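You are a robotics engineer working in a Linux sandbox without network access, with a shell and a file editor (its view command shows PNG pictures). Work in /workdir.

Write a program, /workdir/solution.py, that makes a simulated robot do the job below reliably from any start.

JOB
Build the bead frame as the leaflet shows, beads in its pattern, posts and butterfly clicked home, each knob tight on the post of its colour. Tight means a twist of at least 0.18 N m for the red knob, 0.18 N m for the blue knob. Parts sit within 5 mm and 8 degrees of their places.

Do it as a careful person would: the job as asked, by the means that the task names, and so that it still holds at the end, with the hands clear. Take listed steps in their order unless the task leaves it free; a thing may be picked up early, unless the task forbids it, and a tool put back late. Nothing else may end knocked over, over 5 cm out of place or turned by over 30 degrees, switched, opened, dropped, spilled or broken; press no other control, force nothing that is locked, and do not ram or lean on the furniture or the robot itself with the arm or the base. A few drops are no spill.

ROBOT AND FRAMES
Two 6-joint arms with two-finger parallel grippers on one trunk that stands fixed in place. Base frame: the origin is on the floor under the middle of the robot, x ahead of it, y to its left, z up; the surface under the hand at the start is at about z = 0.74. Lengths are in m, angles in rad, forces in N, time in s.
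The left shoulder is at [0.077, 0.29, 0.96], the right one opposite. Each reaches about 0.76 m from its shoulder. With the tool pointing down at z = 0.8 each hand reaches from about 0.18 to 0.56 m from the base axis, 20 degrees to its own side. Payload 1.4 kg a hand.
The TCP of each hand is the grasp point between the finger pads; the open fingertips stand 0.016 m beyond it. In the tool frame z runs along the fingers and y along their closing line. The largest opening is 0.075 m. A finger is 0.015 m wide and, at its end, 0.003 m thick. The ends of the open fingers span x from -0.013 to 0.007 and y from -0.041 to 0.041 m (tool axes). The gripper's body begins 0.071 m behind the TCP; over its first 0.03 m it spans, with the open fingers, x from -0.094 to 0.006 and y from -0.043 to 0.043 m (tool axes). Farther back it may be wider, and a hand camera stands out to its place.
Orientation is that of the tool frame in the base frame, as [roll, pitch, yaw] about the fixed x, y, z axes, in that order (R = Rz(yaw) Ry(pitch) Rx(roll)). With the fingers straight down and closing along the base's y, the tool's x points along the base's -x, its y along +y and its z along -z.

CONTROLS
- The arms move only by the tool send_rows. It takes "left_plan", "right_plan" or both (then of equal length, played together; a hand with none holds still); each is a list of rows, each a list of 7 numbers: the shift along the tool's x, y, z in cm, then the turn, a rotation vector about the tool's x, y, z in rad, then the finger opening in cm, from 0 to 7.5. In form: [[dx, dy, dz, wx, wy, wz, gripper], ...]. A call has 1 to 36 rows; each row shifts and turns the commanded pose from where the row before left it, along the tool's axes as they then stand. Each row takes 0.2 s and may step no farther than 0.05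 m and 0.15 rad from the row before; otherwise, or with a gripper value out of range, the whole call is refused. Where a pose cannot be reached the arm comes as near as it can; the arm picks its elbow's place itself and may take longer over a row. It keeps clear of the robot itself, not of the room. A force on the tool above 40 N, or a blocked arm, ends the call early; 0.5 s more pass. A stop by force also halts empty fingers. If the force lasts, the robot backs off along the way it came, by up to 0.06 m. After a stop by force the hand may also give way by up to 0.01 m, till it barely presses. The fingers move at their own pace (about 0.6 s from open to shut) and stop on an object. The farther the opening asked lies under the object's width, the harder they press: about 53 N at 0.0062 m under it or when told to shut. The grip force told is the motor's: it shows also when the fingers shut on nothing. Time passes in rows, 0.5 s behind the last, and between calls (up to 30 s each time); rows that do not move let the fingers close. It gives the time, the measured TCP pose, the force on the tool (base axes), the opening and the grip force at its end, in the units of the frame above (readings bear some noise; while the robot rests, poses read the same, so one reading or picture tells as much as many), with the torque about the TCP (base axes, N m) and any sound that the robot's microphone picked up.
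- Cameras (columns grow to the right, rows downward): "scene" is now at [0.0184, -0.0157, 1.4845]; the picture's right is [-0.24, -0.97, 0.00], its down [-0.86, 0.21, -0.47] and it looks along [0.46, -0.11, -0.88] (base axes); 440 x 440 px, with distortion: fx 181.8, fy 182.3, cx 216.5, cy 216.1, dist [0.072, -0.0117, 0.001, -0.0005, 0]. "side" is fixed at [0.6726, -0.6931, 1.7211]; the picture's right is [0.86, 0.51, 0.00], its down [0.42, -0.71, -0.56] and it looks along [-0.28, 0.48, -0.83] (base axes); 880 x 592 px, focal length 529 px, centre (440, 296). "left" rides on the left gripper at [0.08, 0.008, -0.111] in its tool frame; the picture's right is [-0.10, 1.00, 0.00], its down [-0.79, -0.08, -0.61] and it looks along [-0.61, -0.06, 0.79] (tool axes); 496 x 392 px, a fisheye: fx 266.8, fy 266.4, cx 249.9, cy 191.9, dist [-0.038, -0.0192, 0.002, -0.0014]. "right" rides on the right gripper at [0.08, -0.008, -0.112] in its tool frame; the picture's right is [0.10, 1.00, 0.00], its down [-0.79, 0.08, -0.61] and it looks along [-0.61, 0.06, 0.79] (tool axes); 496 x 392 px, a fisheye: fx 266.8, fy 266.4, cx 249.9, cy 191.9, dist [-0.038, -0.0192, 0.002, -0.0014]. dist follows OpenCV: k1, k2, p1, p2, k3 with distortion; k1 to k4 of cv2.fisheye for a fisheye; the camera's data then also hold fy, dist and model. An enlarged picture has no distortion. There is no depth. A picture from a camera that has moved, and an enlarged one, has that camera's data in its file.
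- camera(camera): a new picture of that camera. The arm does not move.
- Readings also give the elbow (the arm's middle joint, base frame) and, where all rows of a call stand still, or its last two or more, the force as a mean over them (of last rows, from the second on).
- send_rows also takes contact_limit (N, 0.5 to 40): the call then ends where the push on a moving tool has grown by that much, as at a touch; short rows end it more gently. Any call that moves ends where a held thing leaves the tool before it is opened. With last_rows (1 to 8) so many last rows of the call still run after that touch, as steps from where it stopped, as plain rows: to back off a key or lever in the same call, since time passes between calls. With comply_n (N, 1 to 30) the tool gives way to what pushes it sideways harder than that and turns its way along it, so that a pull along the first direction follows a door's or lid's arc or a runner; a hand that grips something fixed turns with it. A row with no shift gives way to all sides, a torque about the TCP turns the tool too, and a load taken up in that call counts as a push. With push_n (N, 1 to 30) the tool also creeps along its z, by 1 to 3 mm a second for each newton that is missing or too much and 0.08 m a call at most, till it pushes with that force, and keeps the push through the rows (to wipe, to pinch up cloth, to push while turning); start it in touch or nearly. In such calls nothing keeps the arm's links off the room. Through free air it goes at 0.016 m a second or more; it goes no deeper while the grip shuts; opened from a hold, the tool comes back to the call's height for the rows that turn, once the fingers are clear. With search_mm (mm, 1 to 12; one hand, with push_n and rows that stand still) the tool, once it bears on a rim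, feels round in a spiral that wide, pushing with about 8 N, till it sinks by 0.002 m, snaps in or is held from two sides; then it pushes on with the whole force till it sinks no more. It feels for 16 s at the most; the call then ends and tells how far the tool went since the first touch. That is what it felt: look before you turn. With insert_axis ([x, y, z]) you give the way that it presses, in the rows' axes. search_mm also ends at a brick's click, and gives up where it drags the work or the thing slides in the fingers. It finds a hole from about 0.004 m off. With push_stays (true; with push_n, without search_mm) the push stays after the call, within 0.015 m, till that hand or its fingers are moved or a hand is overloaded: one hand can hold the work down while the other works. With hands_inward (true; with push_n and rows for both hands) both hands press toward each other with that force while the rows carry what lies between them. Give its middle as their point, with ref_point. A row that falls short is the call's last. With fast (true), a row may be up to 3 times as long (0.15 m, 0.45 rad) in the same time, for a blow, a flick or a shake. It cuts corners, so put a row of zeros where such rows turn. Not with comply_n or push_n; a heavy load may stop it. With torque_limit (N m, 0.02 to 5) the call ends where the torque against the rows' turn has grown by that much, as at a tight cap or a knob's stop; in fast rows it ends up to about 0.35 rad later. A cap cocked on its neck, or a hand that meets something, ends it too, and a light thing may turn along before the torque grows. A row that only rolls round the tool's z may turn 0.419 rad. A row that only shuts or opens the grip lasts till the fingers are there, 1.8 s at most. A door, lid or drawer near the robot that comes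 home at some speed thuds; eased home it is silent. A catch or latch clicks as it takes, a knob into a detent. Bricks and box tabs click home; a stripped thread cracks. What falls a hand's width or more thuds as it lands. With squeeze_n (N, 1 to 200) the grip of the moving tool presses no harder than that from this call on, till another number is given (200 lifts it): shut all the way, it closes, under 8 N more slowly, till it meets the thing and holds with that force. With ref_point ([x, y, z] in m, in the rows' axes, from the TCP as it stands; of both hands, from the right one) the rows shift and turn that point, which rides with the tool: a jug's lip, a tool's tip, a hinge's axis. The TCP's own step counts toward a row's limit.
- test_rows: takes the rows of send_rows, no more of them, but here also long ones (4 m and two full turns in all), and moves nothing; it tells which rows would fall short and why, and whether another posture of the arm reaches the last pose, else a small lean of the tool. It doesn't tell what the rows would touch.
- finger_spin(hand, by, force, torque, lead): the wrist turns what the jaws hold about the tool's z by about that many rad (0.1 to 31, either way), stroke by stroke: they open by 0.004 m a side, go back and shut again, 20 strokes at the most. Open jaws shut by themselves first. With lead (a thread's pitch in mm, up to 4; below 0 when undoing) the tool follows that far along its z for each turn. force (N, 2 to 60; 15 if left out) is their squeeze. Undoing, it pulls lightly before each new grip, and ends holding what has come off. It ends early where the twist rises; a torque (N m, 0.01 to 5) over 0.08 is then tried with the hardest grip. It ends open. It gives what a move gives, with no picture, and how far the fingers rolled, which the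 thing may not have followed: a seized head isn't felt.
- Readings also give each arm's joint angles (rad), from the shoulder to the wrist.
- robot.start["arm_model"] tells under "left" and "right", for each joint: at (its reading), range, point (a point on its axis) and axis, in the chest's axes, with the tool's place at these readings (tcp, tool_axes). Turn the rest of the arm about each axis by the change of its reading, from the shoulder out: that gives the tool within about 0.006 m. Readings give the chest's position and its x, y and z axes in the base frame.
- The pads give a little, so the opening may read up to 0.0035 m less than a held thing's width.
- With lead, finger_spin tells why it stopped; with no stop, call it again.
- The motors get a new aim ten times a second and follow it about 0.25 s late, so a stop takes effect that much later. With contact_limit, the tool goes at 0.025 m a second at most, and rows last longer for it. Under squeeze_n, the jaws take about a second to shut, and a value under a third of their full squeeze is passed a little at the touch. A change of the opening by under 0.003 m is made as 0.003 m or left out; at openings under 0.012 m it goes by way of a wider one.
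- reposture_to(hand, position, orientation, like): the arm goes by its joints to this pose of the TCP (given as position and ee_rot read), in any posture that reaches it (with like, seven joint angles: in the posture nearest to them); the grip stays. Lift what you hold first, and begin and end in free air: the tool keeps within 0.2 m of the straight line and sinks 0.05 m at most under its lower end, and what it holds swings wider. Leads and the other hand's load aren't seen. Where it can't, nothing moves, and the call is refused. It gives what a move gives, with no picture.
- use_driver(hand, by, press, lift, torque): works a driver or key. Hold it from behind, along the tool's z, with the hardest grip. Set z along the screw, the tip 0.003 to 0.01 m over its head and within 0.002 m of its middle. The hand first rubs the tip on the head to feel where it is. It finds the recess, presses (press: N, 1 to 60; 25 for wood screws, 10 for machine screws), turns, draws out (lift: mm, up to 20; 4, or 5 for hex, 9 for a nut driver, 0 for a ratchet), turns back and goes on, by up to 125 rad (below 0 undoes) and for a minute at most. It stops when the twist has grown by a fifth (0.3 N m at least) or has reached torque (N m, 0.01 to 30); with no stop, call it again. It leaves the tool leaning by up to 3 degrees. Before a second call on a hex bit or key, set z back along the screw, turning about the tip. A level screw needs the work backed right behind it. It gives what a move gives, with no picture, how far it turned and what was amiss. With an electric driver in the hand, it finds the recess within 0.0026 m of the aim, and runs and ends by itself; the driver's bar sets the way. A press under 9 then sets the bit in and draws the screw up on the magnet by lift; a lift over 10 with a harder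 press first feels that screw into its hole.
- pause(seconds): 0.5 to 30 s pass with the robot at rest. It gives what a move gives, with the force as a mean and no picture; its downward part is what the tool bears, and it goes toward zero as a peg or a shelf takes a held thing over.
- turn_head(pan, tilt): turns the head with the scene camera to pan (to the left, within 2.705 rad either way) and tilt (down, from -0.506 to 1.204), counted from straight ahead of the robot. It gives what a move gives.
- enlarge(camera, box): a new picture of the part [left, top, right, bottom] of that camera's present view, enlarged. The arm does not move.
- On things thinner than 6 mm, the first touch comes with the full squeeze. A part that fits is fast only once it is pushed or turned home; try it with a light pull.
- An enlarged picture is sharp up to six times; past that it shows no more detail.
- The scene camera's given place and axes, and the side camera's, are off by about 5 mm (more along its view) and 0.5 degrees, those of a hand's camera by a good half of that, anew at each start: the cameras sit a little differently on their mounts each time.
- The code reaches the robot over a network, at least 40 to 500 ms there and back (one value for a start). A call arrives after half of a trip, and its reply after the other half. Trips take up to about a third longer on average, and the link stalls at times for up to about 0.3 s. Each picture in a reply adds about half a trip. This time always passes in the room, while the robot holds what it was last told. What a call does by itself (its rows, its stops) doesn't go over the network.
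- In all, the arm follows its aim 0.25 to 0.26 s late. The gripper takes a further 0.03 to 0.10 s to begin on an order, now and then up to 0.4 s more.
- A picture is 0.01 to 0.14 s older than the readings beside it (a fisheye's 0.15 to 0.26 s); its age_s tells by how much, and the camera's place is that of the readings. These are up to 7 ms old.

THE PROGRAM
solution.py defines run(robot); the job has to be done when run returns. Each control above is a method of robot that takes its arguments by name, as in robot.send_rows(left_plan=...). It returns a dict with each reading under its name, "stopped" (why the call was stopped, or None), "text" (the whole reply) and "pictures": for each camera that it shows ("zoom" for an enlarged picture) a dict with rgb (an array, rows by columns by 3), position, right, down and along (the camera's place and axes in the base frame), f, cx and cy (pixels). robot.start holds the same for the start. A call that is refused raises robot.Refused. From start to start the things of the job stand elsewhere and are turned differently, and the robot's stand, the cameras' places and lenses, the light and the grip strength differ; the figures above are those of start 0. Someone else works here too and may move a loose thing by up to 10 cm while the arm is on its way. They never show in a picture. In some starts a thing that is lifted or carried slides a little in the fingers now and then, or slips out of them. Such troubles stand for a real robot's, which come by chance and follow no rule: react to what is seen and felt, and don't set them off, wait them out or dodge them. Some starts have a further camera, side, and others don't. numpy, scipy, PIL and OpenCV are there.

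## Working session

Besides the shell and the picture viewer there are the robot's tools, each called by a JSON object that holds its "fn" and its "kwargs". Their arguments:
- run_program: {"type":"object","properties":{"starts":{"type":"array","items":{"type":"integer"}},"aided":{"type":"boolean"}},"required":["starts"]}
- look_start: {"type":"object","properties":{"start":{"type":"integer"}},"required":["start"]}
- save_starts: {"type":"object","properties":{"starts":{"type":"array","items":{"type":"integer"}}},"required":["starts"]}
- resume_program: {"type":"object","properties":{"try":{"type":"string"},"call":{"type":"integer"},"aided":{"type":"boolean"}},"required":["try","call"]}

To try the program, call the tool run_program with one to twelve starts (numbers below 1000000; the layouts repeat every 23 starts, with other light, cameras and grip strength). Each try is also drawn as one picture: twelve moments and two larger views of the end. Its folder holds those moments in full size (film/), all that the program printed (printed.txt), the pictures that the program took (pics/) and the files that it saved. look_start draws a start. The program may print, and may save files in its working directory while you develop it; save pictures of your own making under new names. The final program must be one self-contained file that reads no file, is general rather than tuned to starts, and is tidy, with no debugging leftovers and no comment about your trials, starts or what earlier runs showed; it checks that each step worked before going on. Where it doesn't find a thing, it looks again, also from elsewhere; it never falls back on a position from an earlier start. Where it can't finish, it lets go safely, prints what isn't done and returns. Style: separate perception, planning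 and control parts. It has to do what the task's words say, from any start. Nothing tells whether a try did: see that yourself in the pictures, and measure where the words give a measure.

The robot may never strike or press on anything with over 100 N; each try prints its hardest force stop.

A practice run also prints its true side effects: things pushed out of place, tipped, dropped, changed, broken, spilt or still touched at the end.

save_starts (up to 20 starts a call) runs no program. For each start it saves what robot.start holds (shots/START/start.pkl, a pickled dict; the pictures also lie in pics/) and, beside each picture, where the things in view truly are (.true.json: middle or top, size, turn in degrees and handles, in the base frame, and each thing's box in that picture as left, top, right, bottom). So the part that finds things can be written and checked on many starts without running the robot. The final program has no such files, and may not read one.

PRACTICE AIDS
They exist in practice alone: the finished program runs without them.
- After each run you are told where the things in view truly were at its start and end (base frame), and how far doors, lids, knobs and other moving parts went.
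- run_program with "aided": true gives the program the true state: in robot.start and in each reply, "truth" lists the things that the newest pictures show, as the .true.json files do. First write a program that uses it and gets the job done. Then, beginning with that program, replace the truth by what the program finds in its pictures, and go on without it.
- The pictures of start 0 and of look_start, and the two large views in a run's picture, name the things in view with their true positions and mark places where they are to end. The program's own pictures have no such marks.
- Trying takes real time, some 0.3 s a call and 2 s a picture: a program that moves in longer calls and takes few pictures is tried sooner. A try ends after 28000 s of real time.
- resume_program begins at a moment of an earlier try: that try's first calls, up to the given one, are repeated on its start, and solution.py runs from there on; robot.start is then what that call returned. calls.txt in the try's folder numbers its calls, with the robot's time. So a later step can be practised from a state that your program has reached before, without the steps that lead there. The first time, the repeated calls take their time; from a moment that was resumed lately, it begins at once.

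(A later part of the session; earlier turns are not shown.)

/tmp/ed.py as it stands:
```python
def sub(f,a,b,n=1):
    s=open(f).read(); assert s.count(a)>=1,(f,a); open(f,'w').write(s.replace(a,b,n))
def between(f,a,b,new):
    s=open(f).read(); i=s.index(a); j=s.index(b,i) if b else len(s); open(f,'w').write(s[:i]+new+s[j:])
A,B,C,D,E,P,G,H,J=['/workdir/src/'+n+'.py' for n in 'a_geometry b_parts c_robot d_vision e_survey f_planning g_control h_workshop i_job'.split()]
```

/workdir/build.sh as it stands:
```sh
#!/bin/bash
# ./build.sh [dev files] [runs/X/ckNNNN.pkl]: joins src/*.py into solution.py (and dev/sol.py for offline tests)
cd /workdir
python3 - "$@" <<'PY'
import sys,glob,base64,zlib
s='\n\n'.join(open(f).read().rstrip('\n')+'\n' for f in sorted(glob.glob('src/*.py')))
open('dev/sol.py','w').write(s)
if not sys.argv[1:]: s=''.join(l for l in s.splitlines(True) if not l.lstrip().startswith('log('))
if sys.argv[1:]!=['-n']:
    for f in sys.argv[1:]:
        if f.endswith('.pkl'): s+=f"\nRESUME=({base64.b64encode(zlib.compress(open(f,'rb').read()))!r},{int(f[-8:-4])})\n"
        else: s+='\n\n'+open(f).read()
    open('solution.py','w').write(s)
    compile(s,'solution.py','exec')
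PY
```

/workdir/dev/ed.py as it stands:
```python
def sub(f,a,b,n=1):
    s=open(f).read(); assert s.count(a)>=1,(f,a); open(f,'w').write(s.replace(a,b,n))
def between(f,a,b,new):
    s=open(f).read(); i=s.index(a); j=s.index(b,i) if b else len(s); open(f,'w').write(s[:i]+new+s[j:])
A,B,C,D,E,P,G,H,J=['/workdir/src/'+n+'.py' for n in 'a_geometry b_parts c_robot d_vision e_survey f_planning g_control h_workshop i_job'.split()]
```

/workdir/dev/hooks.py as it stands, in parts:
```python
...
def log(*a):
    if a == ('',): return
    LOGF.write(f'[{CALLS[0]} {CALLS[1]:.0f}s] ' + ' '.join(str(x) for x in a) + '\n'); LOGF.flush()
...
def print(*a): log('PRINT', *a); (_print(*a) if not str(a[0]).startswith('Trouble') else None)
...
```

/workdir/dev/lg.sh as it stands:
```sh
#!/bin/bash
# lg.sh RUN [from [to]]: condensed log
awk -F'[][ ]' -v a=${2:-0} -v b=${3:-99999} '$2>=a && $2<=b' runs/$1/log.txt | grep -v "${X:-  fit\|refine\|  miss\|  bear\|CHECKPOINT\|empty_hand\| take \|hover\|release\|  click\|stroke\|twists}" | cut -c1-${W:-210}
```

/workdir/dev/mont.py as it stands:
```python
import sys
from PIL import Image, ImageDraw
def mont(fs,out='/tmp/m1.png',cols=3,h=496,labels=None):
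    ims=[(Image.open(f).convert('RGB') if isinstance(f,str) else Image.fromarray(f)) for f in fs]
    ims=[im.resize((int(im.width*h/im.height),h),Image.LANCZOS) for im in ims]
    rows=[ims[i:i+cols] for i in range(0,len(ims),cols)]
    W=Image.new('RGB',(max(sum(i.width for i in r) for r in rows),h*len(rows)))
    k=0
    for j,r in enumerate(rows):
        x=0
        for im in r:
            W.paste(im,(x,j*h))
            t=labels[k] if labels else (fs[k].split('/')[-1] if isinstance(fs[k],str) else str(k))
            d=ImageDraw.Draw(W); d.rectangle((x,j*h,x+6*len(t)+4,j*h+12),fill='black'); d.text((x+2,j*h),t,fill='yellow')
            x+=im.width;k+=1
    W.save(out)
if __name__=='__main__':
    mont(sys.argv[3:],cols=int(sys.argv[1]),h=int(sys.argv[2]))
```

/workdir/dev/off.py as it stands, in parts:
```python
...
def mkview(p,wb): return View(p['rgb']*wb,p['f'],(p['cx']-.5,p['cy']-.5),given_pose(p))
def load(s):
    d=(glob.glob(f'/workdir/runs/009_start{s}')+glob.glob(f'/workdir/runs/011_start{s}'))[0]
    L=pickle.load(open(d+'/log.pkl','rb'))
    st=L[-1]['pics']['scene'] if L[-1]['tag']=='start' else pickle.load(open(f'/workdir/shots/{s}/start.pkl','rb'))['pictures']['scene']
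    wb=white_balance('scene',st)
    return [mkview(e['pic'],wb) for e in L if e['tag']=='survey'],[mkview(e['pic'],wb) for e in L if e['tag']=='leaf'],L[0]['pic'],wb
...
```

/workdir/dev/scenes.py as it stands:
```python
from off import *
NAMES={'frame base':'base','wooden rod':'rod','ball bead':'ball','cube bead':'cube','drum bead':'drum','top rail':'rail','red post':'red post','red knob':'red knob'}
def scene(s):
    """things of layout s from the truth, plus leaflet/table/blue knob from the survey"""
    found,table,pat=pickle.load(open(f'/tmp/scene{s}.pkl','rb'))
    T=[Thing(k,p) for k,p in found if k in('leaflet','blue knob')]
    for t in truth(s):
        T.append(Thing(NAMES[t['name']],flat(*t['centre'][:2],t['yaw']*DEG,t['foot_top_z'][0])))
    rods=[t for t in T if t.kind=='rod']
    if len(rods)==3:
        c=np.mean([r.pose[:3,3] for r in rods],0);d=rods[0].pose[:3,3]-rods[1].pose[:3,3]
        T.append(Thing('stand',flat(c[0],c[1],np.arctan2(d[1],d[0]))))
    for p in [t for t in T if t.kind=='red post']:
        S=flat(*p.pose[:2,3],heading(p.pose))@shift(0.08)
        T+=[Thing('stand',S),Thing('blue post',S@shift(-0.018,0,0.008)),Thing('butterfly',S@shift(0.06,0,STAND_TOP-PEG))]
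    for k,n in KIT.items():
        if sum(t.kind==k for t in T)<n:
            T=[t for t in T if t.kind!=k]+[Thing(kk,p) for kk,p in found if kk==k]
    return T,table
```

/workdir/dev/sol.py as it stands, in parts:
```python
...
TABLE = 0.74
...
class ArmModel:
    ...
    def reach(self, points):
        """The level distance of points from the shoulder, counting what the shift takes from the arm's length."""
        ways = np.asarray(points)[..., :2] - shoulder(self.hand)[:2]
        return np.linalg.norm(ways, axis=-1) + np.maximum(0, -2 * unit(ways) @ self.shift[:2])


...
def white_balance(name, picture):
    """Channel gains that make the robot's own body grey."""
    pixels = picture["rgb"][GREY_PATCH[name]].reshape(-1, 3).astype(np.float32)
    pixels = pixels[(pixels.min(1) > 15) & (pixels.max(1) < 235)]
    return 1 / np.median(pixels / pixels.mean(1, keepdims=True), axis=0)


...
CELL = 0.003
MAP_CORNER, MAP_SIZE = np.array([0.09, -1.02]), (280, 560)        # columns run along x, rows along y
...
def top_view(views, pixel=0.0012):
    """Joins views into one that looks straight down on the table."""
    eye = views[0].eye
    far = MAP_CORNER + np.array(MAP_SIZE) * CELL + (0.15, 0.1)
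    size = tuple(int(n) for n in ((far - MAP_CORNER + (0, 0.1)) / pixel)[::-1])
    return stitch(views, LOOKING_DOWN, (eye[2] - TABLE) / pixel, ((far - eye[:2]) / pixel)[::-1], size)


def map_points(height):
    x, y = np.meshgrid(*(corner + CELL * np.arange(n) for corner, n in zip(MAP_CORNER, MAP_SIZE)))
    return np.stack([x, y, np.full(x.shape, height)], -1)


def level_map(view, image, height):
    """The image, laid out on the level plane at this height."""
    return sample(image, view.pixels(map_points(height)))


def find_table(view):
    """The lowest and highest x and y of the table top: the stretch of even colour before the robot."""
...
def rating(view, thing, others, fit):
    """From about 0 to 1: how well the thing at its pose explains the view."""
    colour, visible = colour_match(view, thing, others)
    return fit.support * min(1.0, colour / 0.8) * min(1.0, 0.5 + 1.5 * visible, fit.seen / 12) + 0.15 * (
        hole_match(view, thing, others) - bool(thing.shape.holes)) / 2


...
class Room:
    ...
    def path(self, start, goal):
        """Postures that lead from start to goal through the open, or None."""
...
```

View /workdir/runs/036_start61/t0062_top.jpg

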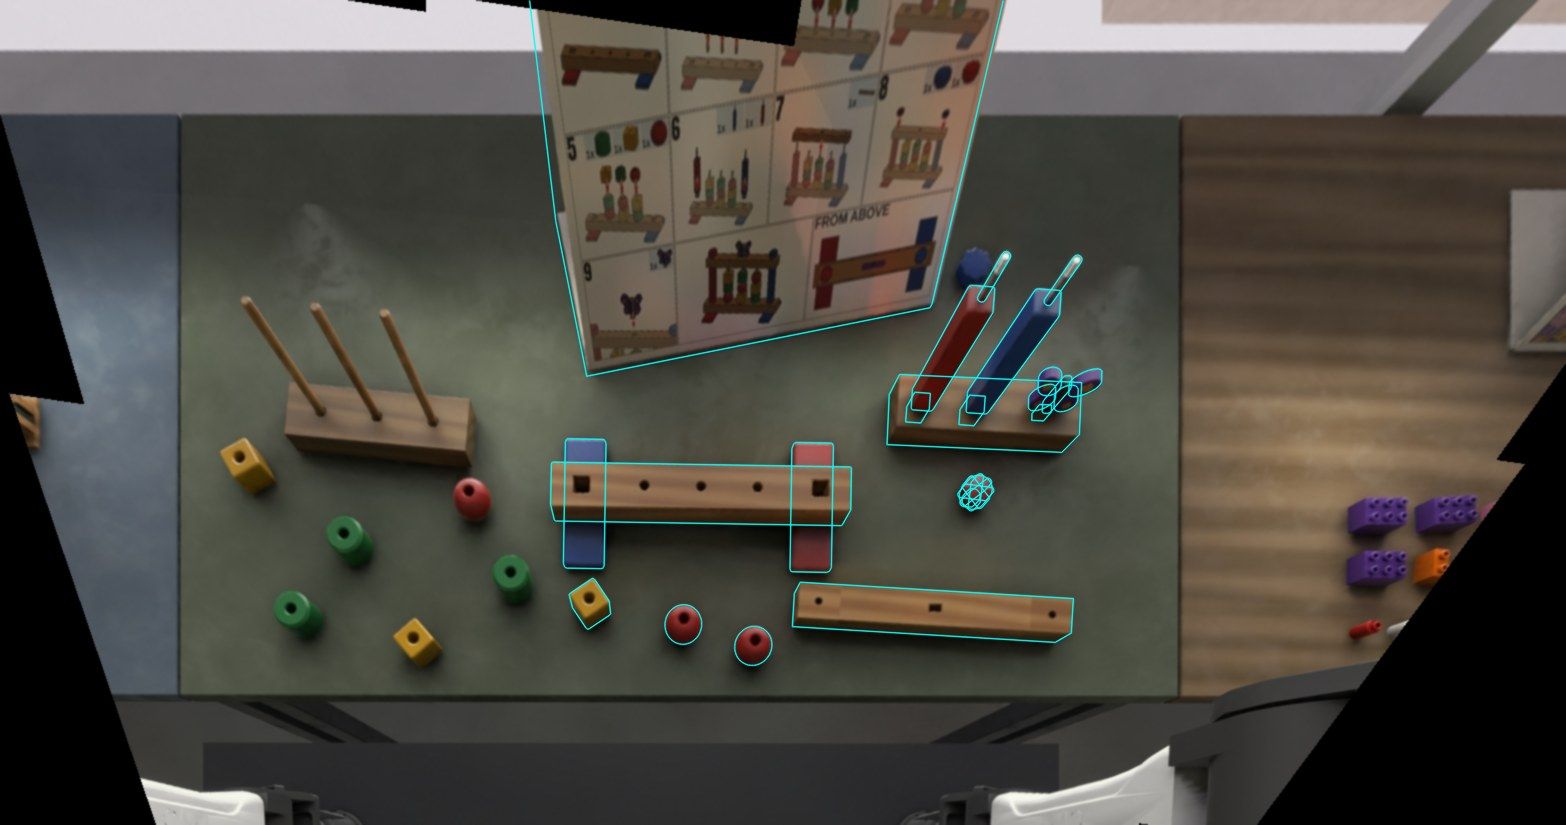

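```bash
cd /workdir/dev && cat > t9.py <<'EOF'
from ck import *
tops={}
for s in list(range(1,13))+[23]+list(range(36,46)):
    sv,lv,full,wb=load(s);tops[s]=top_view(sv)
for run in sorted(glob.glob('/workdir/runs/03[56]_start*')):
    run=os.path.basename(run)
    fs=sorted(glob.glob(f'/workdir/runs/{run}/pics/*_zoom.png'),key=lambda f:int(os.path.basename(f).split('_')[0]))
    st=sorted(glob.glob(f'/workdir/runs/{run}/pics/*scene.png'))[0]
    wb=white_balance('scene',{'rgb':np.array(Image.open(st).convert('RGB'))})
    vs=[]
    for f in fs[4:12]:
        p=json.load(open(f[:-4]+'.json'));p['rgb']=np.array(Image.open(f).convert('RGB'));vs.append(mkview(p,wb))
    tops[int(run.split('start')[1])]=top_view(vs)
pickle.dump({s:(level_map(t,t.rgb,TABLE).astype(np.float32),level_map(t,t.valid,TABLE),find_table(t)) for s,t in tops.items()},open('/tmp/levels.pkl','wb'))
EOF
python3 t9.py && cat > t10.py <<'EOF'
from off import *
L=pickle.load(open('/tmp/levels.pkl','rb'))
ims=[]
for s,(rgb,valid,old) in L.items():
    g=np.log(rgb+8)
    out=[]
    for axis in (1,0):
        d=np.linalg.norm(np.gradient(g,axis=1-axis),axis=2)
        d=np.where(valid>.99,d,np.nan)
        P=map_points(TABLE)
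        if axis==1: prof=np.nanpercentile(d[:,(P[0,:,0]>.25)&(P[0,:,0]<.8)],30,axis=1)
        else: prof=np.nanpercentile(d[(P[:,0,1]>-.6)&(P[:,0,1]<.4)],40,axis=0)
        prof=np.nan_to_num(prof);pk=[]
        for _ in range(4):
            i=np.argmax(prof);pk.append(f'{MAP_CORNER[axis]+CELL*i:.3f}:{prof[i]:.2f}');prof[max(0,i-5):i+6]=0
        out.append(' '.join(pk))
    print(s,old.T.ravel().round(2),*out,sep=' | ')
    ims.append(np.clip(rgb,0,255).astype(np.uint8).transpose(1,0,2)[::-1,::-1].copy())
mont(ims,cols=5,h=170)
EOF
python3 t10.py 2>/dev/null
```

```text
1 | [ 0.24  0.93 -0.7   0.49] | 0.492:0.30 -0.714:0.25 0.294:0.03 -0.456:0.02 | 0.252:0.68 0.195:0.14 0.594:0.06 0.567:0.05
2 | [ 0.2   0.89 -0.9   0.3 ] | 0.300:0.46 -0.906:0.25 -0.213:0.07 -0.261:0.06 | 0.195:0.55 0.153:0.22 0.897:0.11 0.237:0.04
3 | [ 0.24  0.93 -0.61  0.59] | -0.612:0.34 0.597:0.33 -0.147:0.03 -1.005:0.02 | 0.246:0.68 0.189:0.12 0.660:0.06 0.141:0.05
4 | [ 0.23  0.93 -0.67  0.53] | 0.537:0.39 -0.675:0.23 0.333:0.03 0.288:0.03 | 0.240:0.52 0.516:0.08 0.492:0.07 0.543:0.05
5 | [ 0.23  0.93 -0.75  0.45] | 0.453:0.28 -0.756:0.26 0.267:0.03 0.645:0.03 | 0.243:0.44 0.465:0.13 0.186:0.12 0.498:0.12
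6 | [ 0.24  0.93 -0.67  0.55] | 0.549:0.37 -0.675:0.26 0.204:0.03 -0.324:0.02 | 0.246:0.51 0.186:0.20 0.645:0.06 0.108:0.05
7 | [ 0.19  0.88 -0.71  0.5 ] | 0.504:0.45 -0.714:0.34 -0.282:0.03 0.144:0.02 | 0.189:0.89 0.117:0.07 0.891:0.07 0.516:0.07
8 | [ 0.2   0.85 -0.94  0.25] | 0.255:0.49 -0.951:0.21 -0.126:0.08 -0.066:0.03 | 0.849:0.26 0.192:0.22 0.132:0.07 0.705:0.05
9 | [ 0.24  0.93 -0.75  0.44] | -0.759:0.34 0.447:0.28 0.009:0.05 0.090:0.03 | 0.249:0.62 0.141:0.19 0.522:0.14 0.195:0.14
10 | [ 0.2   0.89 -0.76  0.44] | 0.444:0.32 -0.768:0.26 0.006:0.02 0.294:0.02 | 0.198:0.90 0.450:0.15 0.897:0.13 0.117:0.08
11 | [ 0.24  0.93 -0.69  0.5 ] | -0.699:0.33 0.501:0.33 -0.579:0.02 -0.189:0.02 | 0.249:0.90 0.528:0.08 0.135:0.07 0.852:0.06
12 | [ 0.24  0.93 -0.82  0.38] | 0.390:0.34 -0.828:0.19 -0.189:0.05 -0.237:0.05 | 0.249:0.57 0.135:0.14 0.192:0.07 0.825:0.03
23 | [ 0.19  0.89 -0.76  0.44] | -0.771:0.28 0.447:0.25 0.063:0.02 0.279:0.02 | 0.189:0.54 0.522:0.20 0.495:0.08 0.471:0.07
36 | [ 0.24  0.93 -0.7   0.49] | 0.495:0.46 -0.714:0.30 0.060:0.03 0.288:0.03 | 0.249:0.61 0.192:0.14 0.687:0.07 0.582:0.07
37 | [ 0.24  0.93 -0.7   0.49] | 0.492:0.33 -0.708:0.33 0.321:0.02 0.144:0.02 | 0.249:0.67 0.540:0.10 0.192:0.10 0.519:0.07
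38 | [ 0.23  0.93 -0.65  0.56] | 0.567:0.34 -0.654:0.27 0.432:0.02 0.297:0.02 | 0.243:0.79 0.522:0.13 0.183:0.05 0.303:0.04
39 | [ 0.24  0.93 -0.72  0.5 ] | 0.501:0.39 -0.726:0.15 -0.414:0.03 0.099:0.02 | 0.249:0.45 0.192:0.10 0.657:0.07 0.504:0.06
40 | [ 0.23  0.93 -0.75  0.44] | 0.444:0.38 -0.753:0.28 0.219:0.03 -0.021:0.02 | 0.243:0.34 0.552:0.17 0.186:0.14 0.498:0.08
41 | [ 0.19  0.88 -0.62  0.58] | -0.624:0.28 0.579:0.24 0.435:0.02 -1.017:0.02 | 0.189:0.52 0.885:0.19 0.480:0.05 0.717:0.05
42 | [ 0.23  0.93 -0.65  0.54] | 0.546:0.41 -0.654:0.24 0.363:0.02 0.174:0.02 | 0.243:0.85 0.513:0.13 0.543:0.08 0.825:0.05
43 | [ 0.22  0.91 -0.59  0.59] | -0.600:0.29 0.588:0.27 0.237:0.02 0.210:0.02 | 0.234:0.69 0.633:0.07 0.915:0.06 0.177:0.04
44 | [ 0.24  0.93 -0.74  0.46] | 0.459:0.40 -0.744:0.19 0.291:0.02 -0.150:0.02 | 0.249:0.61 0.192:0.09 0.543:0.08 0.360:0.07
45 | [ 0.23  0.93 -0.76  0.44] | 0.441:0.47 -0.768:0.27 0.309:0.02 0.288:0.02 | 0.243:0.73 0.186:0.14 0.558:0.05 0.528:0.04
48 | [ 0.19  0.89 -0.91  0.29] | 0.294:0.55 -0.906:0.19 -0.216:0.08 -0.267:0.07 | 0.198:0.55 0.888:0.11 0.759:0.03 0.711:0.03
49 | [ 0.24  0.93 -0.59  0.61] | 0.615:0.37 -0.600:0.21 -0.984:0.02 -0.285:0.02 | 0.249:0.69 0.840:0.04 0.666:0.04 0.192:0.03
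59 | [ 0.23  0.93 -0.71  0.49] | 0.498:0.47 -0.720:0.19 0.060:0.02 0.243:0.02 | 0.240:0.76 0.684:0.07 0.834:0.07 0.576:0.05
66 | [ 0.24  0.93 -0.59  0.59] | 0.594:0.41 -0.603:0.24 0.213:0.02 0.465:0.02 | 0.252:0.54 0.195:0.16 0.657:0.07 0.633:0.03
24 | [ 0.23  0.93 -0.71  0.48] | 0.483:0.53 -0.720:0.33 0.276:0.03 0.345:0.02 | 0.240:0.66 0.180:0.07 0.813:0.06 0.573:0.06
32 | [ 0.23  0.93 -0.74  0.45] | 0.456:0.38 -0.750:0.18 0.015:0.05 0.093:0.03 | 0.240:0.52 0.534:0.11 0.513:0.08 0.189:0.07
34 | [ 0.25  0.93 -0.7   0.5 ] | 0.510:0.42 -0.705:0.31 -0.195:0.02 -0.174:0.02 | 0.255:0.58 0.198:0.14 0.522:0.07 0.540:0.07
61 | [ 0.28  0.68 -0.45  0.03] | 0.549:0.36 -0.654:0.34 0.363:0.02 0.063:0.02 | 0.246:0.60 0.189:0.19 0.522:0.14 0.501:0.05
```

```bash
cd /workdir/dev && cat > /tmp/e1.py <<'EOF'
from ed import *
between(E,'def find_table(view):','def rating(','''def find_table(view):
    """The lowest and highest x and y of the table top, from its long straight edges. Its far edge is out of reach."""
    xs, ys = (corner + CELL * np.arange(n) for corner, n in zip(MAP_CORNER, MAP_SIZE))
    shade, seen = np.log(level_map(view, view.rgb, TABLE) + 8), level_map(view, view.valid, TABLE) > 0.99
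    by_y, by_x = (np.linalg.norm(np.gradient(shade, axis=axis), axis=2) * seen for axis in (0, 1))
    sides = np.percentile(by_y[:, (xs > 0.27) & (xs < 0.8)], 40, axis=1)
    right, left = ys[np.argmax(sides * (ys < -0.35))], ys[np.argmax(sides * (ys > 0.1))]
    front = np.percentile(by_x[(ys > right) & (ys < left)], 40, axis=0)
    return np.array([(xs[np.argmax(front * (xs > 0.15) * (xs < 0.35))], right), (xs[-1], left)])


''')
EOF
python3 /tmp/e1.py || PYTHONPATH=.:$PYTHONPATH python3 /tmp/e1.py; cd .. && ./build.sh -n && cd dev && python3 t9.py && python3 -c "
import pickle
for s,(a,b,t) in pickle.load(open('/tmp/levels.pkl','rb')).items(): print(s,t.T.ravel().round(3),round(t[1,1]-t[0,1],3),end='; ')
"
```

```text
1 [ 0.252  0.927 -0.714  0.492] 1.206; 2 [ 0.27   0.927 -0.906  0.3  ] 1.206; 3 [ 0.246  0.927 -0.612  0.597] 1.209; 4 [ 0.24   0.927 -0.675  0.537] 1.212; 5 [ 0.243  0.927 -0.756  0.453] 1.209; 6 [ 0.246  0.927 -0.675  0.549] 1.224; 7 [ 0.189  0.927 -0.714  0.504] 1.218; 8 [ 0.24   0.927 -0.951  0.255] 1.206; 9 [ 0.249  0.927 -0.759  0.447] 1.206; 10 [ 0.198  0.927 -0.768  0.444] 1.212; 11 [ 0.249  0.927 -0.699  0.501] 1.2; 12 [ 0.249  0.927 -0.828  0.39 ] 1.218; 23 [ 0.189  0.927 -0.771  0.447] 1.218; 36 [ 0.249  0.927 -0.714  0.495] 1.209; 37 [ 0.249  0.927 -0.708  0.492] 1.2; 38 [ 0.243  0.927 -0.654  0.567] 1.221; 39 [ 0.249  0.927 -0.726  0.501] 1.227; 40 [ 0.237  0.927 -0.753  0.444] 1.197; 41 [ 0.189  0.927 -0.624  0.579] 1.203; 42 [ 0.243  0.927 -0.654  0.546] 1.2; 43 [ 0.234  0.927 -0.6    0.588] 1.188; 44 [ 0.249  0.927 -0.75   0.459] 1.209; 45 [ 0.243  0.927 -0.768  0.441] 1.209; 48 [ 0.198  0.927 -0.906  0.294] 1.2; 49 [ 0.249  0.927 -0.6    0.615] 1.215; 59 [ 0.24   0.927 -0.72   0.498] 1.218; 66 [ 0.252  0.927 -0.603  0.594] 1.197; 24 [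 0.237  0.927 -0.72   0.483] 1.203; 32 [ 0.24   0.927 -0.75   0.456] 1.206; 34 [ 0.255  0.927 -0.705  0.51 ] 1.215; 61 [ 0.246  0.927 -0.654  0.549] 1.203; 
```

```bash
cd /workdir && X=CHECKP W=230 dev/lg.sh 036_start34 60 300 | head -120
```

```text
[61 100s]   fit base 1 (0.1 -0.0 -0.2 | 0.0 -0.0 0.0) sup 0.92 mer 0.91 n 224
[61 100s]   gone [] new [] missing [] base [ 0.5201 -0.0852] -96.2
[61 100s] set_up_base
[61 100s] empty_hand
[61 100s]   plan right cube [ 0.283 -0.105  0.758] slant 0 cost 0.6 to [ 0.4  -0.3   0.74]
[61 100s] take right
[64 110s]   fit cube 1 (0.7 2.0 0.5 | 0.1 -0.0 0.4) sup 1.00 mer 1.00 n 189
[67 111s]   fit cube 1 (-1.0 0.4 -0.4 | 0.1 -0.0 0.1) sup 1.00 mer 1.00 n 188
[73 118s] put_down right 
[76 121s]   fit cube 1 (0.7 0.4 0.2 | 0.2 -1.7 0.5) sup 0.87 mer 0.88 n 127
[82 127s]   fit cube 1 (-0.0 -0.6 1.8 | -0.4 -0.0 1.2) sup 0.97 mer 0.98 n 172
[82 127s]   plan left cube [ 0.37  -0.043  0.758] slant 0 cost 0.6 to [0.36 0.36 0.74]
[82 127s] take left
[87 141s]   fit cube 1 (0.2 -0.2 1.4 | -0.1 0.1 -1.5) sup 1.00 mer 1.00 n 191
[90 142s]   fit cube 1 (-0.2 0.4 -0.1 | -0.1 0.1 -0.1) sup 1.00 mer 1.00 n 191
[96 148s] put_down left 
[99 156s]   fit cube 1 (1.7 2.1 0.2 | 1.4 -0.5 0.1) sup 1.00 mer 1.00 n 121
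[106 161s]   fit cube 1 (0.0 0.5 2.7 | 0.1 0.1 0.3) sup 1.00 mer 1.00 n 193
[106 161s]   plan left drum [ 0.383 -0.148  0.757] slant 20 cost 2.5 to [0.48 0.28 0.74]
[106 161s] take left
[109 174s]   fit drum 1 (-0.9 -3.7 -1.4 | 0.1 -0.1 1.8) sup 1.00 mer 1.00 n 166
[112 175s]   fit drum 1 (-0.9 -0.5 -0.2 | 0.1 -0.1 0.7) sup 0.96 mer 0.95 n 170
[118 181s] put_down left 
[121 185s]   fit drum 1 (-1.6 2.3 1.6 | 1.3 0.5 0.0) sup 0.77 mer 0.77 n 117
[121 185s]   fit drum 1 (-1.8 3.2 2.1 | 2.1 0.6 0.0) sup 0.76 mer 0.76 n 121
[121 185s]   fit drum 1 (-1.8 3.4 2.3 | 2.3 0.7 0.0) sup 0.76 mer 0.76 n 122
[127 191s]   fit drum 1 (-0.5 0.6 -0.3 | 0.1 0.0 1.0) sup 0.95 mer 0.94 n 175
[127 191s]   plan right ball [0.366 0.058 0.758] slant 0 cost 4.0 to [ 0.38 -0.22  0.74]
[127 191s] take right
[133 206s]   fit ball 1 (1.2 0.7 -0.7 | -0.0 -0.0 -1.1) sup 1.00 mer 1.00 n 135
[135 207s]   fit ball 1 (0.7 -0.1 -0.0 | 0.0 -0.0 0.9) sup 1.00 mer 1.00 n 134
[141 214s] put_down right 
[143 216s]   fit ball 1 (0.4 -0.1 0.8 | -0.0 0.1 0.0) sup 0.90 mer 0.90 n 90
[149 221s]   fit ball 1 (-1.3 -0.4 -0.1 | 0.0 0.0 -0.1) sup 0.98 mer 0.98 n 135
[149 221s]   plan right blue knob [ 0.311 -0.183  0.75 ] slant 0 cost 1.9 to [ 0.38 -0.38  0.74]
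[149 221s] take right
[152 224s]   fit blue knob 1 (1.5 -0.3 1.4 | -0.0 0.0 -1.7) sup 1.00 mer 1.00 n 72
[154 225s]   fit blue knob 1 (0.4 0.9 -0.7 | -0.0 0.0 -1.2) sup 1.00 mer 1.00 n 72
[160 232s] put_down right 
[163 237s]   fit blue knob 1 (-0.4 0.1 -0.0 | 0.0 -0.1 0.2) sup 0.98 mer 0.98 n 47
[170 243s]   fit blue knob 1 (-0.8 0.0 2.2 | -0.0 -0.2 0.2) sup 0.96 mer 0.96 n 74
[170 243s]   plan right base [ 0.52  -0.085  0.762] slant 10 cost 0.1 to [0.34  0.035 0.74 ]
[170 243s] take right
[173 248s]   fit base 1 (2.4 1.2 -0.5 | 0.1 -0.2 -0.1) sup 0.97 mer 0.95 n 259
[175 248s]   refine base 2 (-2.4 -0.8 0.5 | -0.3 0.0 0.1) sup 0.99 mer 0.99 n 477 z 0.7400
[178 250s]   fit base 1 (-0.5 0.1 -0.4 | 0.1 0.0 0.1) sup 0.97 mer 0.96 n 246
[181 250s]   refine base 3 (0.2 0.2 0.3 | -0.1 -0.3 0.0) sup 1.00 mer 1.00 n 367 z 0.7399
[189 258s] put_down right 
[192 261s]   fit base 1 (-0.9 -0.9 0.7 | 0.4 0.1 0.2) sup 1.00 mer 1.00 n 181
[195 261s]   refine base 3 (0.1 0.2 0.6 | -0.1 -0.3 0.0) sup 0.99 mer 0.98 n 263 z 0.7697
[203 267s]   fit base 1 (0.8 0.3 3.0 | 0.5 -0.0 -0.0) sup 0.98 mer 0.97 n 216
[206 267s]   refine base 3 (-0.6 0.7 -1.8 | -0.2 0.1 0.0) sup 0.98 mer 0.97 n 443 z 0.7412
[206 267s] calibrate 
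[224 324s]   calibrated 20 ('left', [0.3, 0.2, -0.1, -3.1, 1.6, -4.5], [-13.0, -6.0, 0.0]) ('right', [0.5, -0.4, -0.3, -0.8, 2.1, -0.1], [-2.0, 3.0, -2.0])
[224 324s] BUILD 0 rod
[224 324s] empty_hand
[224 324s]   plan left rod [0.585 0.246 0.827] slant 25 cost 0.5 to [0.34  0.099 0.761]
[224 324s] take left
[228 339s]   fit rod 1 (-3.1 -6.5 -0.0 | 0.5 -0.1 0.1) sup 0.88 mer 0.77 n 114
[228 339s]   fit rod 1 (-5.5 -6.2 -3.8 | 0.2 -2.0 2.2) sup 0.95 mer 0.89 n 105
[231 341s]   fit rod 1 (0.2 -2.3 0.8 | 0.0 0.0 0.1) sup 0.99 mer 0.99 n 107
[231 341s] PRINT Trouble: the rod is not where it was seen.
[231 341s] recover
[232 342s] look_again
[241 346s]   fit base 1 (0.0 -0.2 -0.0 | 0.0 -0.0 0.0) sup 0.96 mer 0.96 n 225
[241 346s]   gone [] new [] missing [] base [0.3398 0.0343] -89.9
[241 346s] BUILD 0 rod
[241 346s] empty_hand
[241 346s]   plan left rod [0.577 0.241 0.824] slant 26 cost 0.4 to [0.34  0.098 0.761]
[241 346s] take left
[244 355s]   fit rod 1 (-3.0 -5.4 2.5 | -0.7 0.8 -2.2) sup 0.94 mer 0.94 n 99
[247 356s]   fit rod 1 (-1.3 0.2 0.2 | -0.2 0.1 -0.6) sup 0.97 mer 0.96 n 98
[253 363s] hover left rod
[256 366s]   fit rod 1 (1.1 1.6 -0.4 | 0.4 -0.3 -0.0) sup 1.00 mer 1.00 n 66
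[257 366s]   refine rod 1 (-0.1 0.2 0.1 | 0.1 -0.0 0.0) sup 1.00 mer 1.00 n 174 z 0.8081
[258 366s]   fit base 1 (-0.1 -1.6 1.0 | -0.2 0.3 -0.1) sup 0.98 mer 0.98 n 245
[260 366s]   refine base 2 (-0.2 -0.4 0.1 | 0.2 -0.1 -0.0) sup 0.99 mer 0.98 n 350 z 0.7411
[261 366s]   head view (-0.2 1.9 -0.5 | -0.1 0.0 0.1) 0.98 243.4
[262 366s]   fit rod 2 (0.6 0.5 2.0 | 0.6 -0.5 0.0) sup 1.00 mer 1.00 n 75
[263 366s]   refine rod 2 (-0.2 0.1 -0.8 | -0.1 0.1 -0.0) sup 1.00 mer 1.00 n 186 z 0.8093
[268 370s]   refine base 2 (1.0 1.6 -0.1 | -0.1 -0.1 0.1) sup 0.99 mer 0.99 n 479 z 0.7409
[268 370s]   miss (-0.3 -0.3 39.2 | 0.5 0.3 0.2)
[272 371s]   refine base 2 (0.5 0.4 0.2 | -0.1 -0.1 0.2) sup 0.99 mer 0.98 n 483 z 0.7411
[273 371s]   fit rod 1 (0.6 0.4 -0.1 | 0.0 -0.1 -0.0) sup 0.95 mer 0.94 n 37
[274 371s]   refine rod 1 (-0.1 0.3 -0.0 | 0.1 0.1 -0.0) sup 1.00 mer 1.00 n 149 z 0.7957
[274 371s]   miss (-0.2 -0.4 34.0 | 0.0 0.5 -0.2)
[275 376s]   bear (-1.6 -2.7 1.3 | 0.0 0.0 0.0)
[276 377s]   bear (-1.8 -2.3 -1.8 | 0.0 0.0 0.0)
[277 379s]   bear (-1.7 -2.6 -1.5 | 0.0 0.0 0.0)
[281 381s]   fit base 1 (-0.3 0.1 0.9 | -0.2 -0.1 0.0) sup 0.99 mer 0.99 n 272
[283 381s]   refine base 2 (-0.1 0.1 0.1 | 0.0 0.0 -0.0) sup 1.00 mer 0.99 n 504 z 0.7410
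[284 381s]   fit rod 1 (0.6 0.0 -0.3 | 0.1 0.1 -0.1) sup 0.98 mer 0.98 n 93
[284 381s] RESULT rod (0.8 -0.0 -0.3 | 0.0 0.0 0.0)
[284 381s] BUILD 1 rod
[284 381s] empty_hand
[284 381s]   plan left rod [0.59  0.313 0.827] slant 30 cost 0.5 to [0.341 0.035 0.762]
[284 381s] take left
[288 389s]   fit rod 1 (-2.8 -6.0 -0.0 | 0.5 -0.0 0.3) sup 0.87 mer 0.77 n 112
[288 389s]   fit rod 1 (-7.6 -6.0 -2.6 | 0.6 -1.1 0.9) sup 0.98 mer 0.94 n 101
[290 390s]   fit rod 1 (0.7 -2.5 0.9 | -0.0 0.0 0.0) sup 0.99 mer 0.99 n 104
[290 390s] PRINT Trouble: the rod is not where it was seen.
[290 390s] recover
[291 391s] look_again
[300 396s]   fit base 1 (-0.9 -0.3 0.0 | 0.0 -0.0 -0.1) sup 0.95 mer 0.95 n 246
[300 396s]   gone [] new [] missing [] base [0.3398 0.0342] -89.9
[300 396s] BUILD 1 rod
[300 396s] empty_hand
[300 396s]   plan left rod [0.578 0.306 0.825] slant 26 cost 0.4 to [0.34  0.034 0.761]
[300 396s] take left
```

```bash
cd /workdir && W=260 dev/lg.sh 036_start32 40 720 | grep -v RESULT | head -90
```

```text
[55 94s]   calibrated 13 ('left', [-0.2, -0.4, -0.5, -2.1, -1.8, 3.4], [-8.0, 6.0, -1.0]) ('right', [0.1, -0.4, -0.5, 2.3, 2.8, 1.4], [9.0, 7.0, -3.0])
[55 94s] look_again
[64 104s]   gone [] new [] missing [] base [ 0.5317 -0.1576] -91.7
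[64 104s] set_up_base
[64 104s]   plan left drum [0.365 0.1   0.757] slant 0 cost 0.6 to [0.48 0.36 0.74]
[77 128s] put_down left 
[86 137s]   plan right drum [0.381 0.177 0.758] slant 25 cost 1.6 to [ 0.32 -0.6   0.74]
[99 170s] put_down right 
[100 174s] PRINT Trouble: there is no clear way for the right arm.
[100 174s] recover
[101 186s] look_again
[110 191s]   gone [] new [] missing [] base [ 0.5318 -0.1577] -91.7
[110 191s] set_up_base
[112 191s] put_down right 
[122 206s]   plan left cube [0.341 0.242 0.758] slant 0 cost 0.6 to [0.34 0.36 0.74]
[136 226s] put_down left 
[144 236s]   plan right ball [ 0.32  -0.086  0.758] slant 0 cost 4.0 to [ 0.32 -0.6   0.74]
[158 256s] put_down right 
[169 280s]   plan right ball [ 0.399 -0.01   0.758] slant 0 cost 4.0 to [ 0.38 -0.18  0.74]
[171 286s] PRINT Trouble: there is no clear way for the right arm.
[171 286s] recover
[172 293s] look_again
[181 296s]   gone [] new [] missing [] base [ 0.5317 -0.1576] -91.7
[181 296s] set_up_base
[181 296s]   plan right ball [ 0.399 -0.01   0.758] slant 0 cost 4.0 to [ 0.44 -0.36  0.74]
[194 317s] put_down right 
[203 327s]   plan right base [ 0.532 -0.158  0.762] slant 0 cost 0.0 to [0.33  0.065 0.74 ]
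[223 343s] put_down right 
[238 354s] calibrate 
[257 410s]   calibrated 20 ('left', [-0.4, -0.3, -0.3, -2.5, -2.0, 3.1], [-10.0, 6.0, 1.0]) ('right', [0.2, -0.0, -0.3, 2.2, 2.7, 1.7], [9.0, 6.0, -2.0])
[257 410s] BUILD 0 rod
[257 410s]   plan left rod [0.565 0.209 0.827] slant 25 cost 0.4 to [0.329 0.129 0.761]
[278 441s]   head view (-0.2 1.9 0.3 | -0.0 0.0 0.0) 0.95 231.0
[305 461s] BUILD 1 rod
[305 461s]   plan left rod [0.561 0.143 0.827] slant 25 cost 0.4 to [0.331 0.066 0.761]
[324 480s]   head view (0.4 2.8 0.4 | -0.1 0.0 0.1) 0.94 241.0
[355 500s] BUILD 2 rod
[355 500s]   plan left rod [0.557 0.078 0.827] slant 30 cost 0.5 to [0.332 0.001 0.761]
[375 520s]   head view (0.7 2.6 0.1 | -0.0 0.0 0.1) 0.96 200.0
[407 541s] BUILD 3 ball
[407 541s]   plan right ball [ 0.439 -0.36   0.758] slant 25 cost 2.5 to [0.331 0.129 0.784]
[443 584s] BUILD 4 cube
[443 584s]   plan left cube [0.338 0.359 0.759] slant 10 cost 2.2 to [0.33  0.065 0.786]
[481 628s] BUILD 5 drum
[481 628s]   plan right drum [ 0.418 -0.142  0.757] slant 10 cost 2.7 to [ 0.329 -0.001  0.784]
[521 672s] BUILD 6 drum
[521 672s]   plan left drum [0.41  0.323 0.757] slant 10 cost 2.2 to [0.331 0.129 0.82 ]
[559 717s] BUILD 7 ball
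[559 717s]   plan right ball [ 0.322 -0.596  0.759] slant 15 cost 2.5 to [0.33  0.066 0.818]
[572 742s] PRINT Trouble: there is no clear way for the right arm.
[572 742s] recover
[573 750s] look_again
[582 752s]   gone [('rail', [0.349, -0.381, 0.754])] new [('rail', [0.379, -0.38, 0.754], 0, np.float64(1.0))] missing [] base [0.3292 0.0652] -89.8
[582 752s] BUILD 7 ball
[608 780s] BUILD 8 cube
[608 780s]   plan left cube [0.452 0.099 0.758] slant 15 cost 1.6 to [0.33  0.001 0.82 ]
[643 820s] BUILD 9 cube
[645 827s]   call send_rows left {} F [-2.5, -0.6, 0.8] w 0.0 stopped in row 14 (left hand): the held thing left the tool; the commanded pose is now the measured one
[645 827s] PRINT Trouble: the left arm was held up on its way.
[645 827s] recover
[647 829s] look_again
[656 836s] PRINT Trouble: the frame is not to be found.
[656 836s] recover
[656 836s] look_again
[664 836s] PRINT Trouble: the frame is not to be found.
[664 836s] recover
[664 836s] look_again
[672 836s] PRINT Trouble: the frame is not to be found.
[672 836s] recover
[672 836s] look_again
[680 836s] PRINT Trouble: the frame is not to be found.
[680 836s] recover
[680 836s] look_again
[688 836s] PRINT Trouble: the frame is not to be found.
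[688 836s] PRINT Giving up: the same step has failed again and again.
[688 836s] PRINT Not built in: cube, drum, ball, red post, blue post, rail, red knob, blue knob, butterfly.
[688 836s] real 852 cpu 194
```

```bash
cd /workdir && cat dev/mock.py; cat /tmp/mock1.txt /tmp/mock2.txt | cut -c1-330
```

```text
"""kinematic mock of the whole job: mock.py [-e SEED] [-j JITTER] [-v] layouts"""
from scenes import *
import sol,argparse,traceback,builtins
ap=argparse.ArgumentParser();ap.add_argument('-e',type=int,default=0);ap.add_argument('-j',type=float,default=0);ap.add_argument('-v',action='store_true')
ap.add_argument('-d',default='');ap.add_argument('-4',dest='j4',type=float);ap.add_argument('L',nargs='*',type=int);A=ap.parse_args()
PAT=[['ball','cube','drum'],['drum','ball','cube'],['cube','drum','ball']]
START=pickle.load(open('/workdir/shots/0/start.pkl','rb'));OUT=[];sol.log=lambda *a:None;sol.mm=lambda d:'';sol.traceback=traceback
class R:
    start=START
    class Refused(Exception): pass
def say(*a):
    s=' '.join(map(str,a));OUT.append('!'+s.replace('Trouble: ',''))
sol.print=say
def send(s,commands,**o):
    s.command=s.reading=commands[-1];s.width=s.opening if s.opening else getattr(s,'next_width',0)
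    if s.load: s.load.thing.pose=s.pose@s.load.pose
    return {'stopped':None,s.hand+'_moment':[0,0,1]}
Arm.send=send
def seen(w,name,solids,pose,others):
    if name=='scene': return 99
    c=w.cameras;v=View(np.zeros((496,496,3)),140,(248,248),c.pose(name),c.blinds(name));return len(outline(v,[(pose,s) for s in solids],others+v.blinds)[0])
def measure(w,name,solids,pose,others,*a,**k):
    n=seen(w,name,solids,pose,others)
    k=next((k for k,s in SHAPES.items() if solids[0] is s.solids[0]),'?')
    if n<10 and sys._getframe(2).f_code.co_name!='aim_at_rod': OUT.append(f'(blind {k} {sys._getframe(2).f_code.co_name})')
    return pose if n>=10 else None
Workshop.measure=measure;Workshop.refine=lambda w,name,solids,pose,*a,**k:pose
Workshop.head_views=lambda w,t:[1];Workshop.calibrate=lambda w,n:None
Workshop.look_again=lambda w:[w.park(a) for a in w.arms.values()]
def desc(p):
    t0=p.thing.pose@p.grasp;return f"{p.thing.kind.split()[-1][:4]}:{p.hand[0].upper()}{np.degrees(np.arccos(-t0[2,2])):.0f}"
_take=Workshop.take
def take(w,p): w.arms[p.hand].next_width=p.width-.0015;OUT.append(desc(p));return _take(w,p)
Workshop.take=take
_put=Workshop.put_down
def put(w,a,p): OUT.append(f'~({p[0,3]:.2f},{p[1,3]:.2f})');return _put(w,a,p)
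Workshop.put_down=put
_dn=Workshop.draw_nearer
def dn(w,t,h,T): w.arms[h].next_width=0;OUT.append(f'DRAG {t.kind} r{w.models[h].reach(t.centre):.3f} s{np.degrees(np.arccos(-T[0,2,2])):.0f} d{gap(T[0],T[-1])[0]:.2f}');return _dn(w,t,h,T)
Workshop.draw_nearer=dn
def bear(w,aim,height,force=5): aim.arm.glide(aim.tool(max(height,aim.step.short)))
Job.bear_down=bear;Job.click_home=lambda *a:None
def screw(w,arm,step):
    for _ in range(2): w.grip_knob(arm,step.part);T=stroke(arm.model,step.part,arm.pose,-1);arm.glide(*T[::2])
    if len(T)<40: OUT.append(f'!short stroke {len(T)}')
    arm.fingers(.05);w.back_away(arm,.03);step.part.seat=step.seat;w.set_base(w.base.pose)
Job.screw_tight=screw
_go=Workshop.go
def go(w,arm,j):
    t=time.time();_go(w,arm,j)
    if time.time()-t>5: OUT.append(f'(slow path {time.time()-t:.0f})')
Workshop.go=go
def drop(w,kind,rng):
    """lays a loose part of this kind down somewhere near its way"""
    t=w.loose(kind)[0];fl=Floor(w.others(t),w.table)
    for _ in range(500):
        u=rng.uniform();p=flat(*(u*t.centre[:2]+(1-u)*w.base.pose[:2,3]+rng.normal(size=2)*.04),rng.uniform(0,7))@t.shape.rests[rng.integers(len(t.shape.rests)>1,len(t.shape.rests))]
        r,e=fl.room(t.shape,p[None])
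        if r.min()>.006 and e[0]>0: t.pose=p;OUT.append(f'DROP {kind} {t.centre[:2].round(2)}');return
def mock(s):
    OUT.clear();rng=np.random.default_rng([s,A.e]);w=Job(R);t0=time.time()
    for h,a in w.arms.items():
        e=ArmModel.EXPECTED.copy()
        if A.e: e[:6]=np.clip(rng.normal(size=6),-2,2)*np.array([.3,.3,.4,2.6,1.5,1.8])*DEG
        if A.j4 is not None: e[3]=A.j4*DEG
        a.model.set_errors(e);a.reading=a.command=a.model.reading(PARKED.copy())
    def survey():
        w.things,w.table=scene(s);w.pattern=PAT;w.base=w.loose('base')[0]
        if A.j:
            d=frame(np.r_[rng.normal(size=2)*A.j*(0.5,1),0])
            for t in w.things: t.pose=d@t.pose
            w.table=w.table+d[:2,3]
    w.survey=survey
    if A.d:
        _b=w.build;todo=A.d.split(',')
        def build(step):
            k=next((k for k in todo if step.kind.endswith(k)),None)
            if k and len(w.loose(step.kind))==1: todo.remove(k);drop(w,step.kind,rng)
            try: _b(step)
            except Trouble: raise
        w.build=build
    ok='OK'
    try: w.do()
    except Trouble: ok='FAILED at '+(w.steps[w.done].kind if w.steps else '')
    if A.v: print(' '.join(OUT))
    odd=[o for o in OUT if o[0] in '!(D'];odd=[f'{o} x{odd.count(o)}' if odd.count(o)>1 else o for o in dict.fromkeys(odd)]
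    print(s,ok,[round(m.shift[0]*1000) for m in w.models.values()],f"site({w.base.pose[0,3]:.2f},{w.base.pose[1,3]:.2f},{heading(w.base.pose)/DEG:.0f})",'moves',sum(o[0]=='~' for o in OUT),odd,f'{time.time()-t0:.0f}s',flush=True)
    return w
if __name__=='__main__':
    for s in A.L or range(23): mock(s)
0 OK [-10, 21] site(0.28,0.01,-90) moves 4 ['(blind rod check_load) x2', '(slow path 7)', '(slow path 5) x2', '(slow path 8)'] 169s
1 OK [6, -1] site(0.34,0.01,90) moves 5 ['DRAG drum r0.706 s46 d0.08'] 100s
2 OK [25, 10] site(0.38,-0.29,-90) moves 2 ['(blind rod check_load) x2', '(blind rod find_again)', '(slow path 8)', '(slow path 16)', '(blind red knob check_load)'] 91s
3 OK [7, 11] site(0.32,0.02,90) moves 7 [] 84s
4 OK [9, -19] site(0.33,0.01,90) moves 5 ['(blind rod check_load) x3', '(blind rod find_again) x2'] 67s
5 OK [10, -22] site(0.31,0.01,-90) moves 5 ['(blind rod check_load)', '(blind rod find_again)', '!the rod is not where it was seen.', 'DRAG red knob r0.696 s50 d0.08', '(slow path 6)', '(blind red knob find_again)', '!the red knob is not where it was seen.', '(blind red knob check_load)'] 76s
6 OK [-7, 3] site(0.34,0.05,-90) moves 6 [] 64s
7 OK [-5, -2] site(0.34,-0.33,-90) moves 7 ['(blind rod find_again) x2', '!the rod is not where it was seen. x2', '(blind rod check_load)', '!there is no clear way for the left arm.', '(slow path 7)', '!there is no clear way for the right arm.'] 107s
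8 FAILED at butterfly [10, 17] site(0.31,-0.34,90) moves 4 ['(blind rod check_load) x3', '(blind rod find_again) x4', '!no butterfly is within reach. x6'] 71s
9 OK [24, 7] site(0.33,-0.02,-90) moves 8 ['!there is no clear way for the left arm.', 'DRAG cube r0.717 s50 d0.08'] 93s
10 OK [11, 0] site(0.31,-0.33,-90) moves 3 ['(blind rod check_load)'] 41s
11 FAILED at red knob [23, 5] site(0.33,0.04,-90) moves 6 ['(blind rod check_load) x3', 'DRAG drum r0.680 s38 d0.08', 'DRAG red knob r0.724 s54 d0.08', '(blind red knob find_again) x6', '!the red knob is not where it was seen. x6'] 55s
12 OK [17, 25] site(0.32,0.04,90) moves 5 ['(slow path 8)', '(blind rod check_load)'] 51s
13 OK [8, 2] site(0.33,0.04,-90) moves 6 ['(blind red knob check_load)', '(blind red knob find_again)'] 66s
14 FAILED at rod [-11, 9] site(0.53,-0.08,-90) moves 13 ['!there is no clear way for the right arm. x6'] 119s
15 FAILED at blue knob [-9, 6] site(0.33,0.05,90) moves 6 ['(blind rod check_load) x2', 'DRAG blue knob r0.697 s50 d0.06', '(blind blue knob find_again) x6', '!the blue knob is not where it was seen. x6'] 69s
16 OK [15, 13] site(0.32,0.04,-90) moves 6 ['(slow path 5)'] 59s
17 OK [-1, 13] site(0.32,-0.04,-90) moves 5 ['(blind rod check_load) x2', '(blind red knob check_load)', '(blind blue knob check_load)'] 46s
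18 OK [18, 13] site(0.30,0.02,-90) moves 6 ['(blind rod check_load) x5', '(blind rod find_again) x3', '!the rod is not where it was seen. x3'] 61s
19 OK [-9, 6] site(0.33,0.02,-90) moves 7 ['(slow path 8)', '(blind blue knob check_load)'] 61s
20 OK [0, -18] site(0.31,0.02,-90) moves 6 ['(blind rod check_load) x4'] 42s
21 OK [11, 5] site(0.33,0.05,90) moves 6 ['(blind rod check_load) x3'] 64s
22 OK [11, 5] site(0.34,0.04,-90) moves 5 [] 44s
0 OK [5, -10] site(0.29,-0.01,-90) moves 4 ['(blind rod check_load) x2', '(slow path 6)', '(slow path 7)'] 145s
1 OK [3, -12] site(0.34,0.01,90) moves 5 ['(slow path 5)', '(slow path 7)', 'DRAG drum r0.709 s46 d0.08'] 122s
2 OK [20, 3] site(0.34,-0.29,-90) moves 3 ['(slow path 18)', '(blind rod check_load) x2', '(blind rod find_again)', '(slow path 5)'] 78s
3 OK [1, 8] site(0.33,0.07,90) moves 6 ['(slow path 10) x2', '(slow path 5)'] 125s
4 OK [-2, 2] site(0.34,0.01,90) moves 5 ['(blind rod check_load) x3', 'DRAG drum r0.724 s54 d0.08'] 49s
5 FAILED at red knob [10, -10] site(0.33,-0.01,-90) moves 4 ['(blind rod check_load) x6', '(slow path 6)', '(blind red knob find_again) x6', '!the red knob is not where it was seen. x6'] 70s
6 OK [-9, 12] site(0.33,0.05,-90) moves 6 ['(blind rod check_load)'] 55s
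7 OK [8, -4] site(0.36,-0.34,-90) moves 4 ['(slow path 6)', '(blind rod find_again) x3', '!the rod is not where it was seen. x2', '(blind rod check_load) x2', '(slow path 5)', '!there is no clear way for the left arm.', '(blind red knob check_load)'] 75s
8 FAILED at butterfly [5, -16] site(0.33,-0.33,90) moves 4 ['(blind rod check_load) x2', '(slow path 12)', '!no butterfly is within reach. x6'] 94s
9 OK [-10, 3] site(0.33,0.02,-90) moves 8 ['(slow path 19)', '!there is no clear way for the right arm.', '(blind rod check_load) x3', 'DRAG cube r0.726 s58 d0.08', '(slow path 9)', '(blind red knob check_load)'] 151s
10 OK [8, -9] site(0.29,-0.33,-90) moves 4 ['(slow path 6)'] 53s
11 OK [-3, 4] site(0.34,0.05,-90) moves 7 ['(blind rod check_load) x2', 'DRAG drum r0.689 s42 d0.08', 'DRAG red knob r0.721 s50 d0.08', '(blind red knob check_load)'] 57s
12 OK [14, 13] site(0.34,0.04,90) moves 5 [] 43s
13 OK [2, 12] site(0.33,0.04,-90) moves 6 ['(blind red knob check_load)'] 67s
14 FAILED at blue knob [-3, 0] site(0.33,-0.01,-90) moves 10 ['(slow path 10)', '(slow path 7) x2', '!there is no clear way for the right arm. x2', '(blind rod check_load) x2', '(slow path 5)', '(blind blue knob find_again) x6', '!the blue knob is not where it was seen. x6'] 115s
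15 FAILED at blue knob [19, 1] site(0.31,0.02,90) moves 6 ['(blind rod check_load) x3', '(blind rod find_again) x5', '!the rod is not in its place.', 'DRAG blue knob r0.672 s38 d0.08', '(blind blue knob find_again) x6', '!the blue knob is not where it was seen. x6'] 64s
16 OK [14, 3] site(0.32,0.04,-90) moves 6 [] 45s
17 OK [9, -17] site(0.33,-0.02,-90) moves 5 ['(blind rod check_load) x2', '(blind red knob check_load)', '(blind blue knob check_load)'] 40s
18 OK [5, -4] site(0.28,0.01,-90) moves 10 ['!there is no clear way for the right arm.', '(slow path 9)', '!there is no clear way for the left arm.', '(blind rod check_load) x3', '(blind rod find_again) x3', '!the rod is not where it was seen. x3'] 96s
19 OK [14, -3] site(0.34,-0.01,-90) moves 8 ['!there is no clear way for the right arm.', '(blind rod check_load) x3', '(blind blue knob check_load)'] 60s
20 OK [24, 4] site(0.32,0.01,-90) moves 6 ['(blind rod check_load) x2'] 43s
21 OK [-10, 8] site(0.34,0.05,90) moves 7 ['(blind rod check_load)'] 56s
22 OK [21, -3] site(0.32,0.02,-90) moves 5 ['(blind rod check_load) x2'] 47s
```

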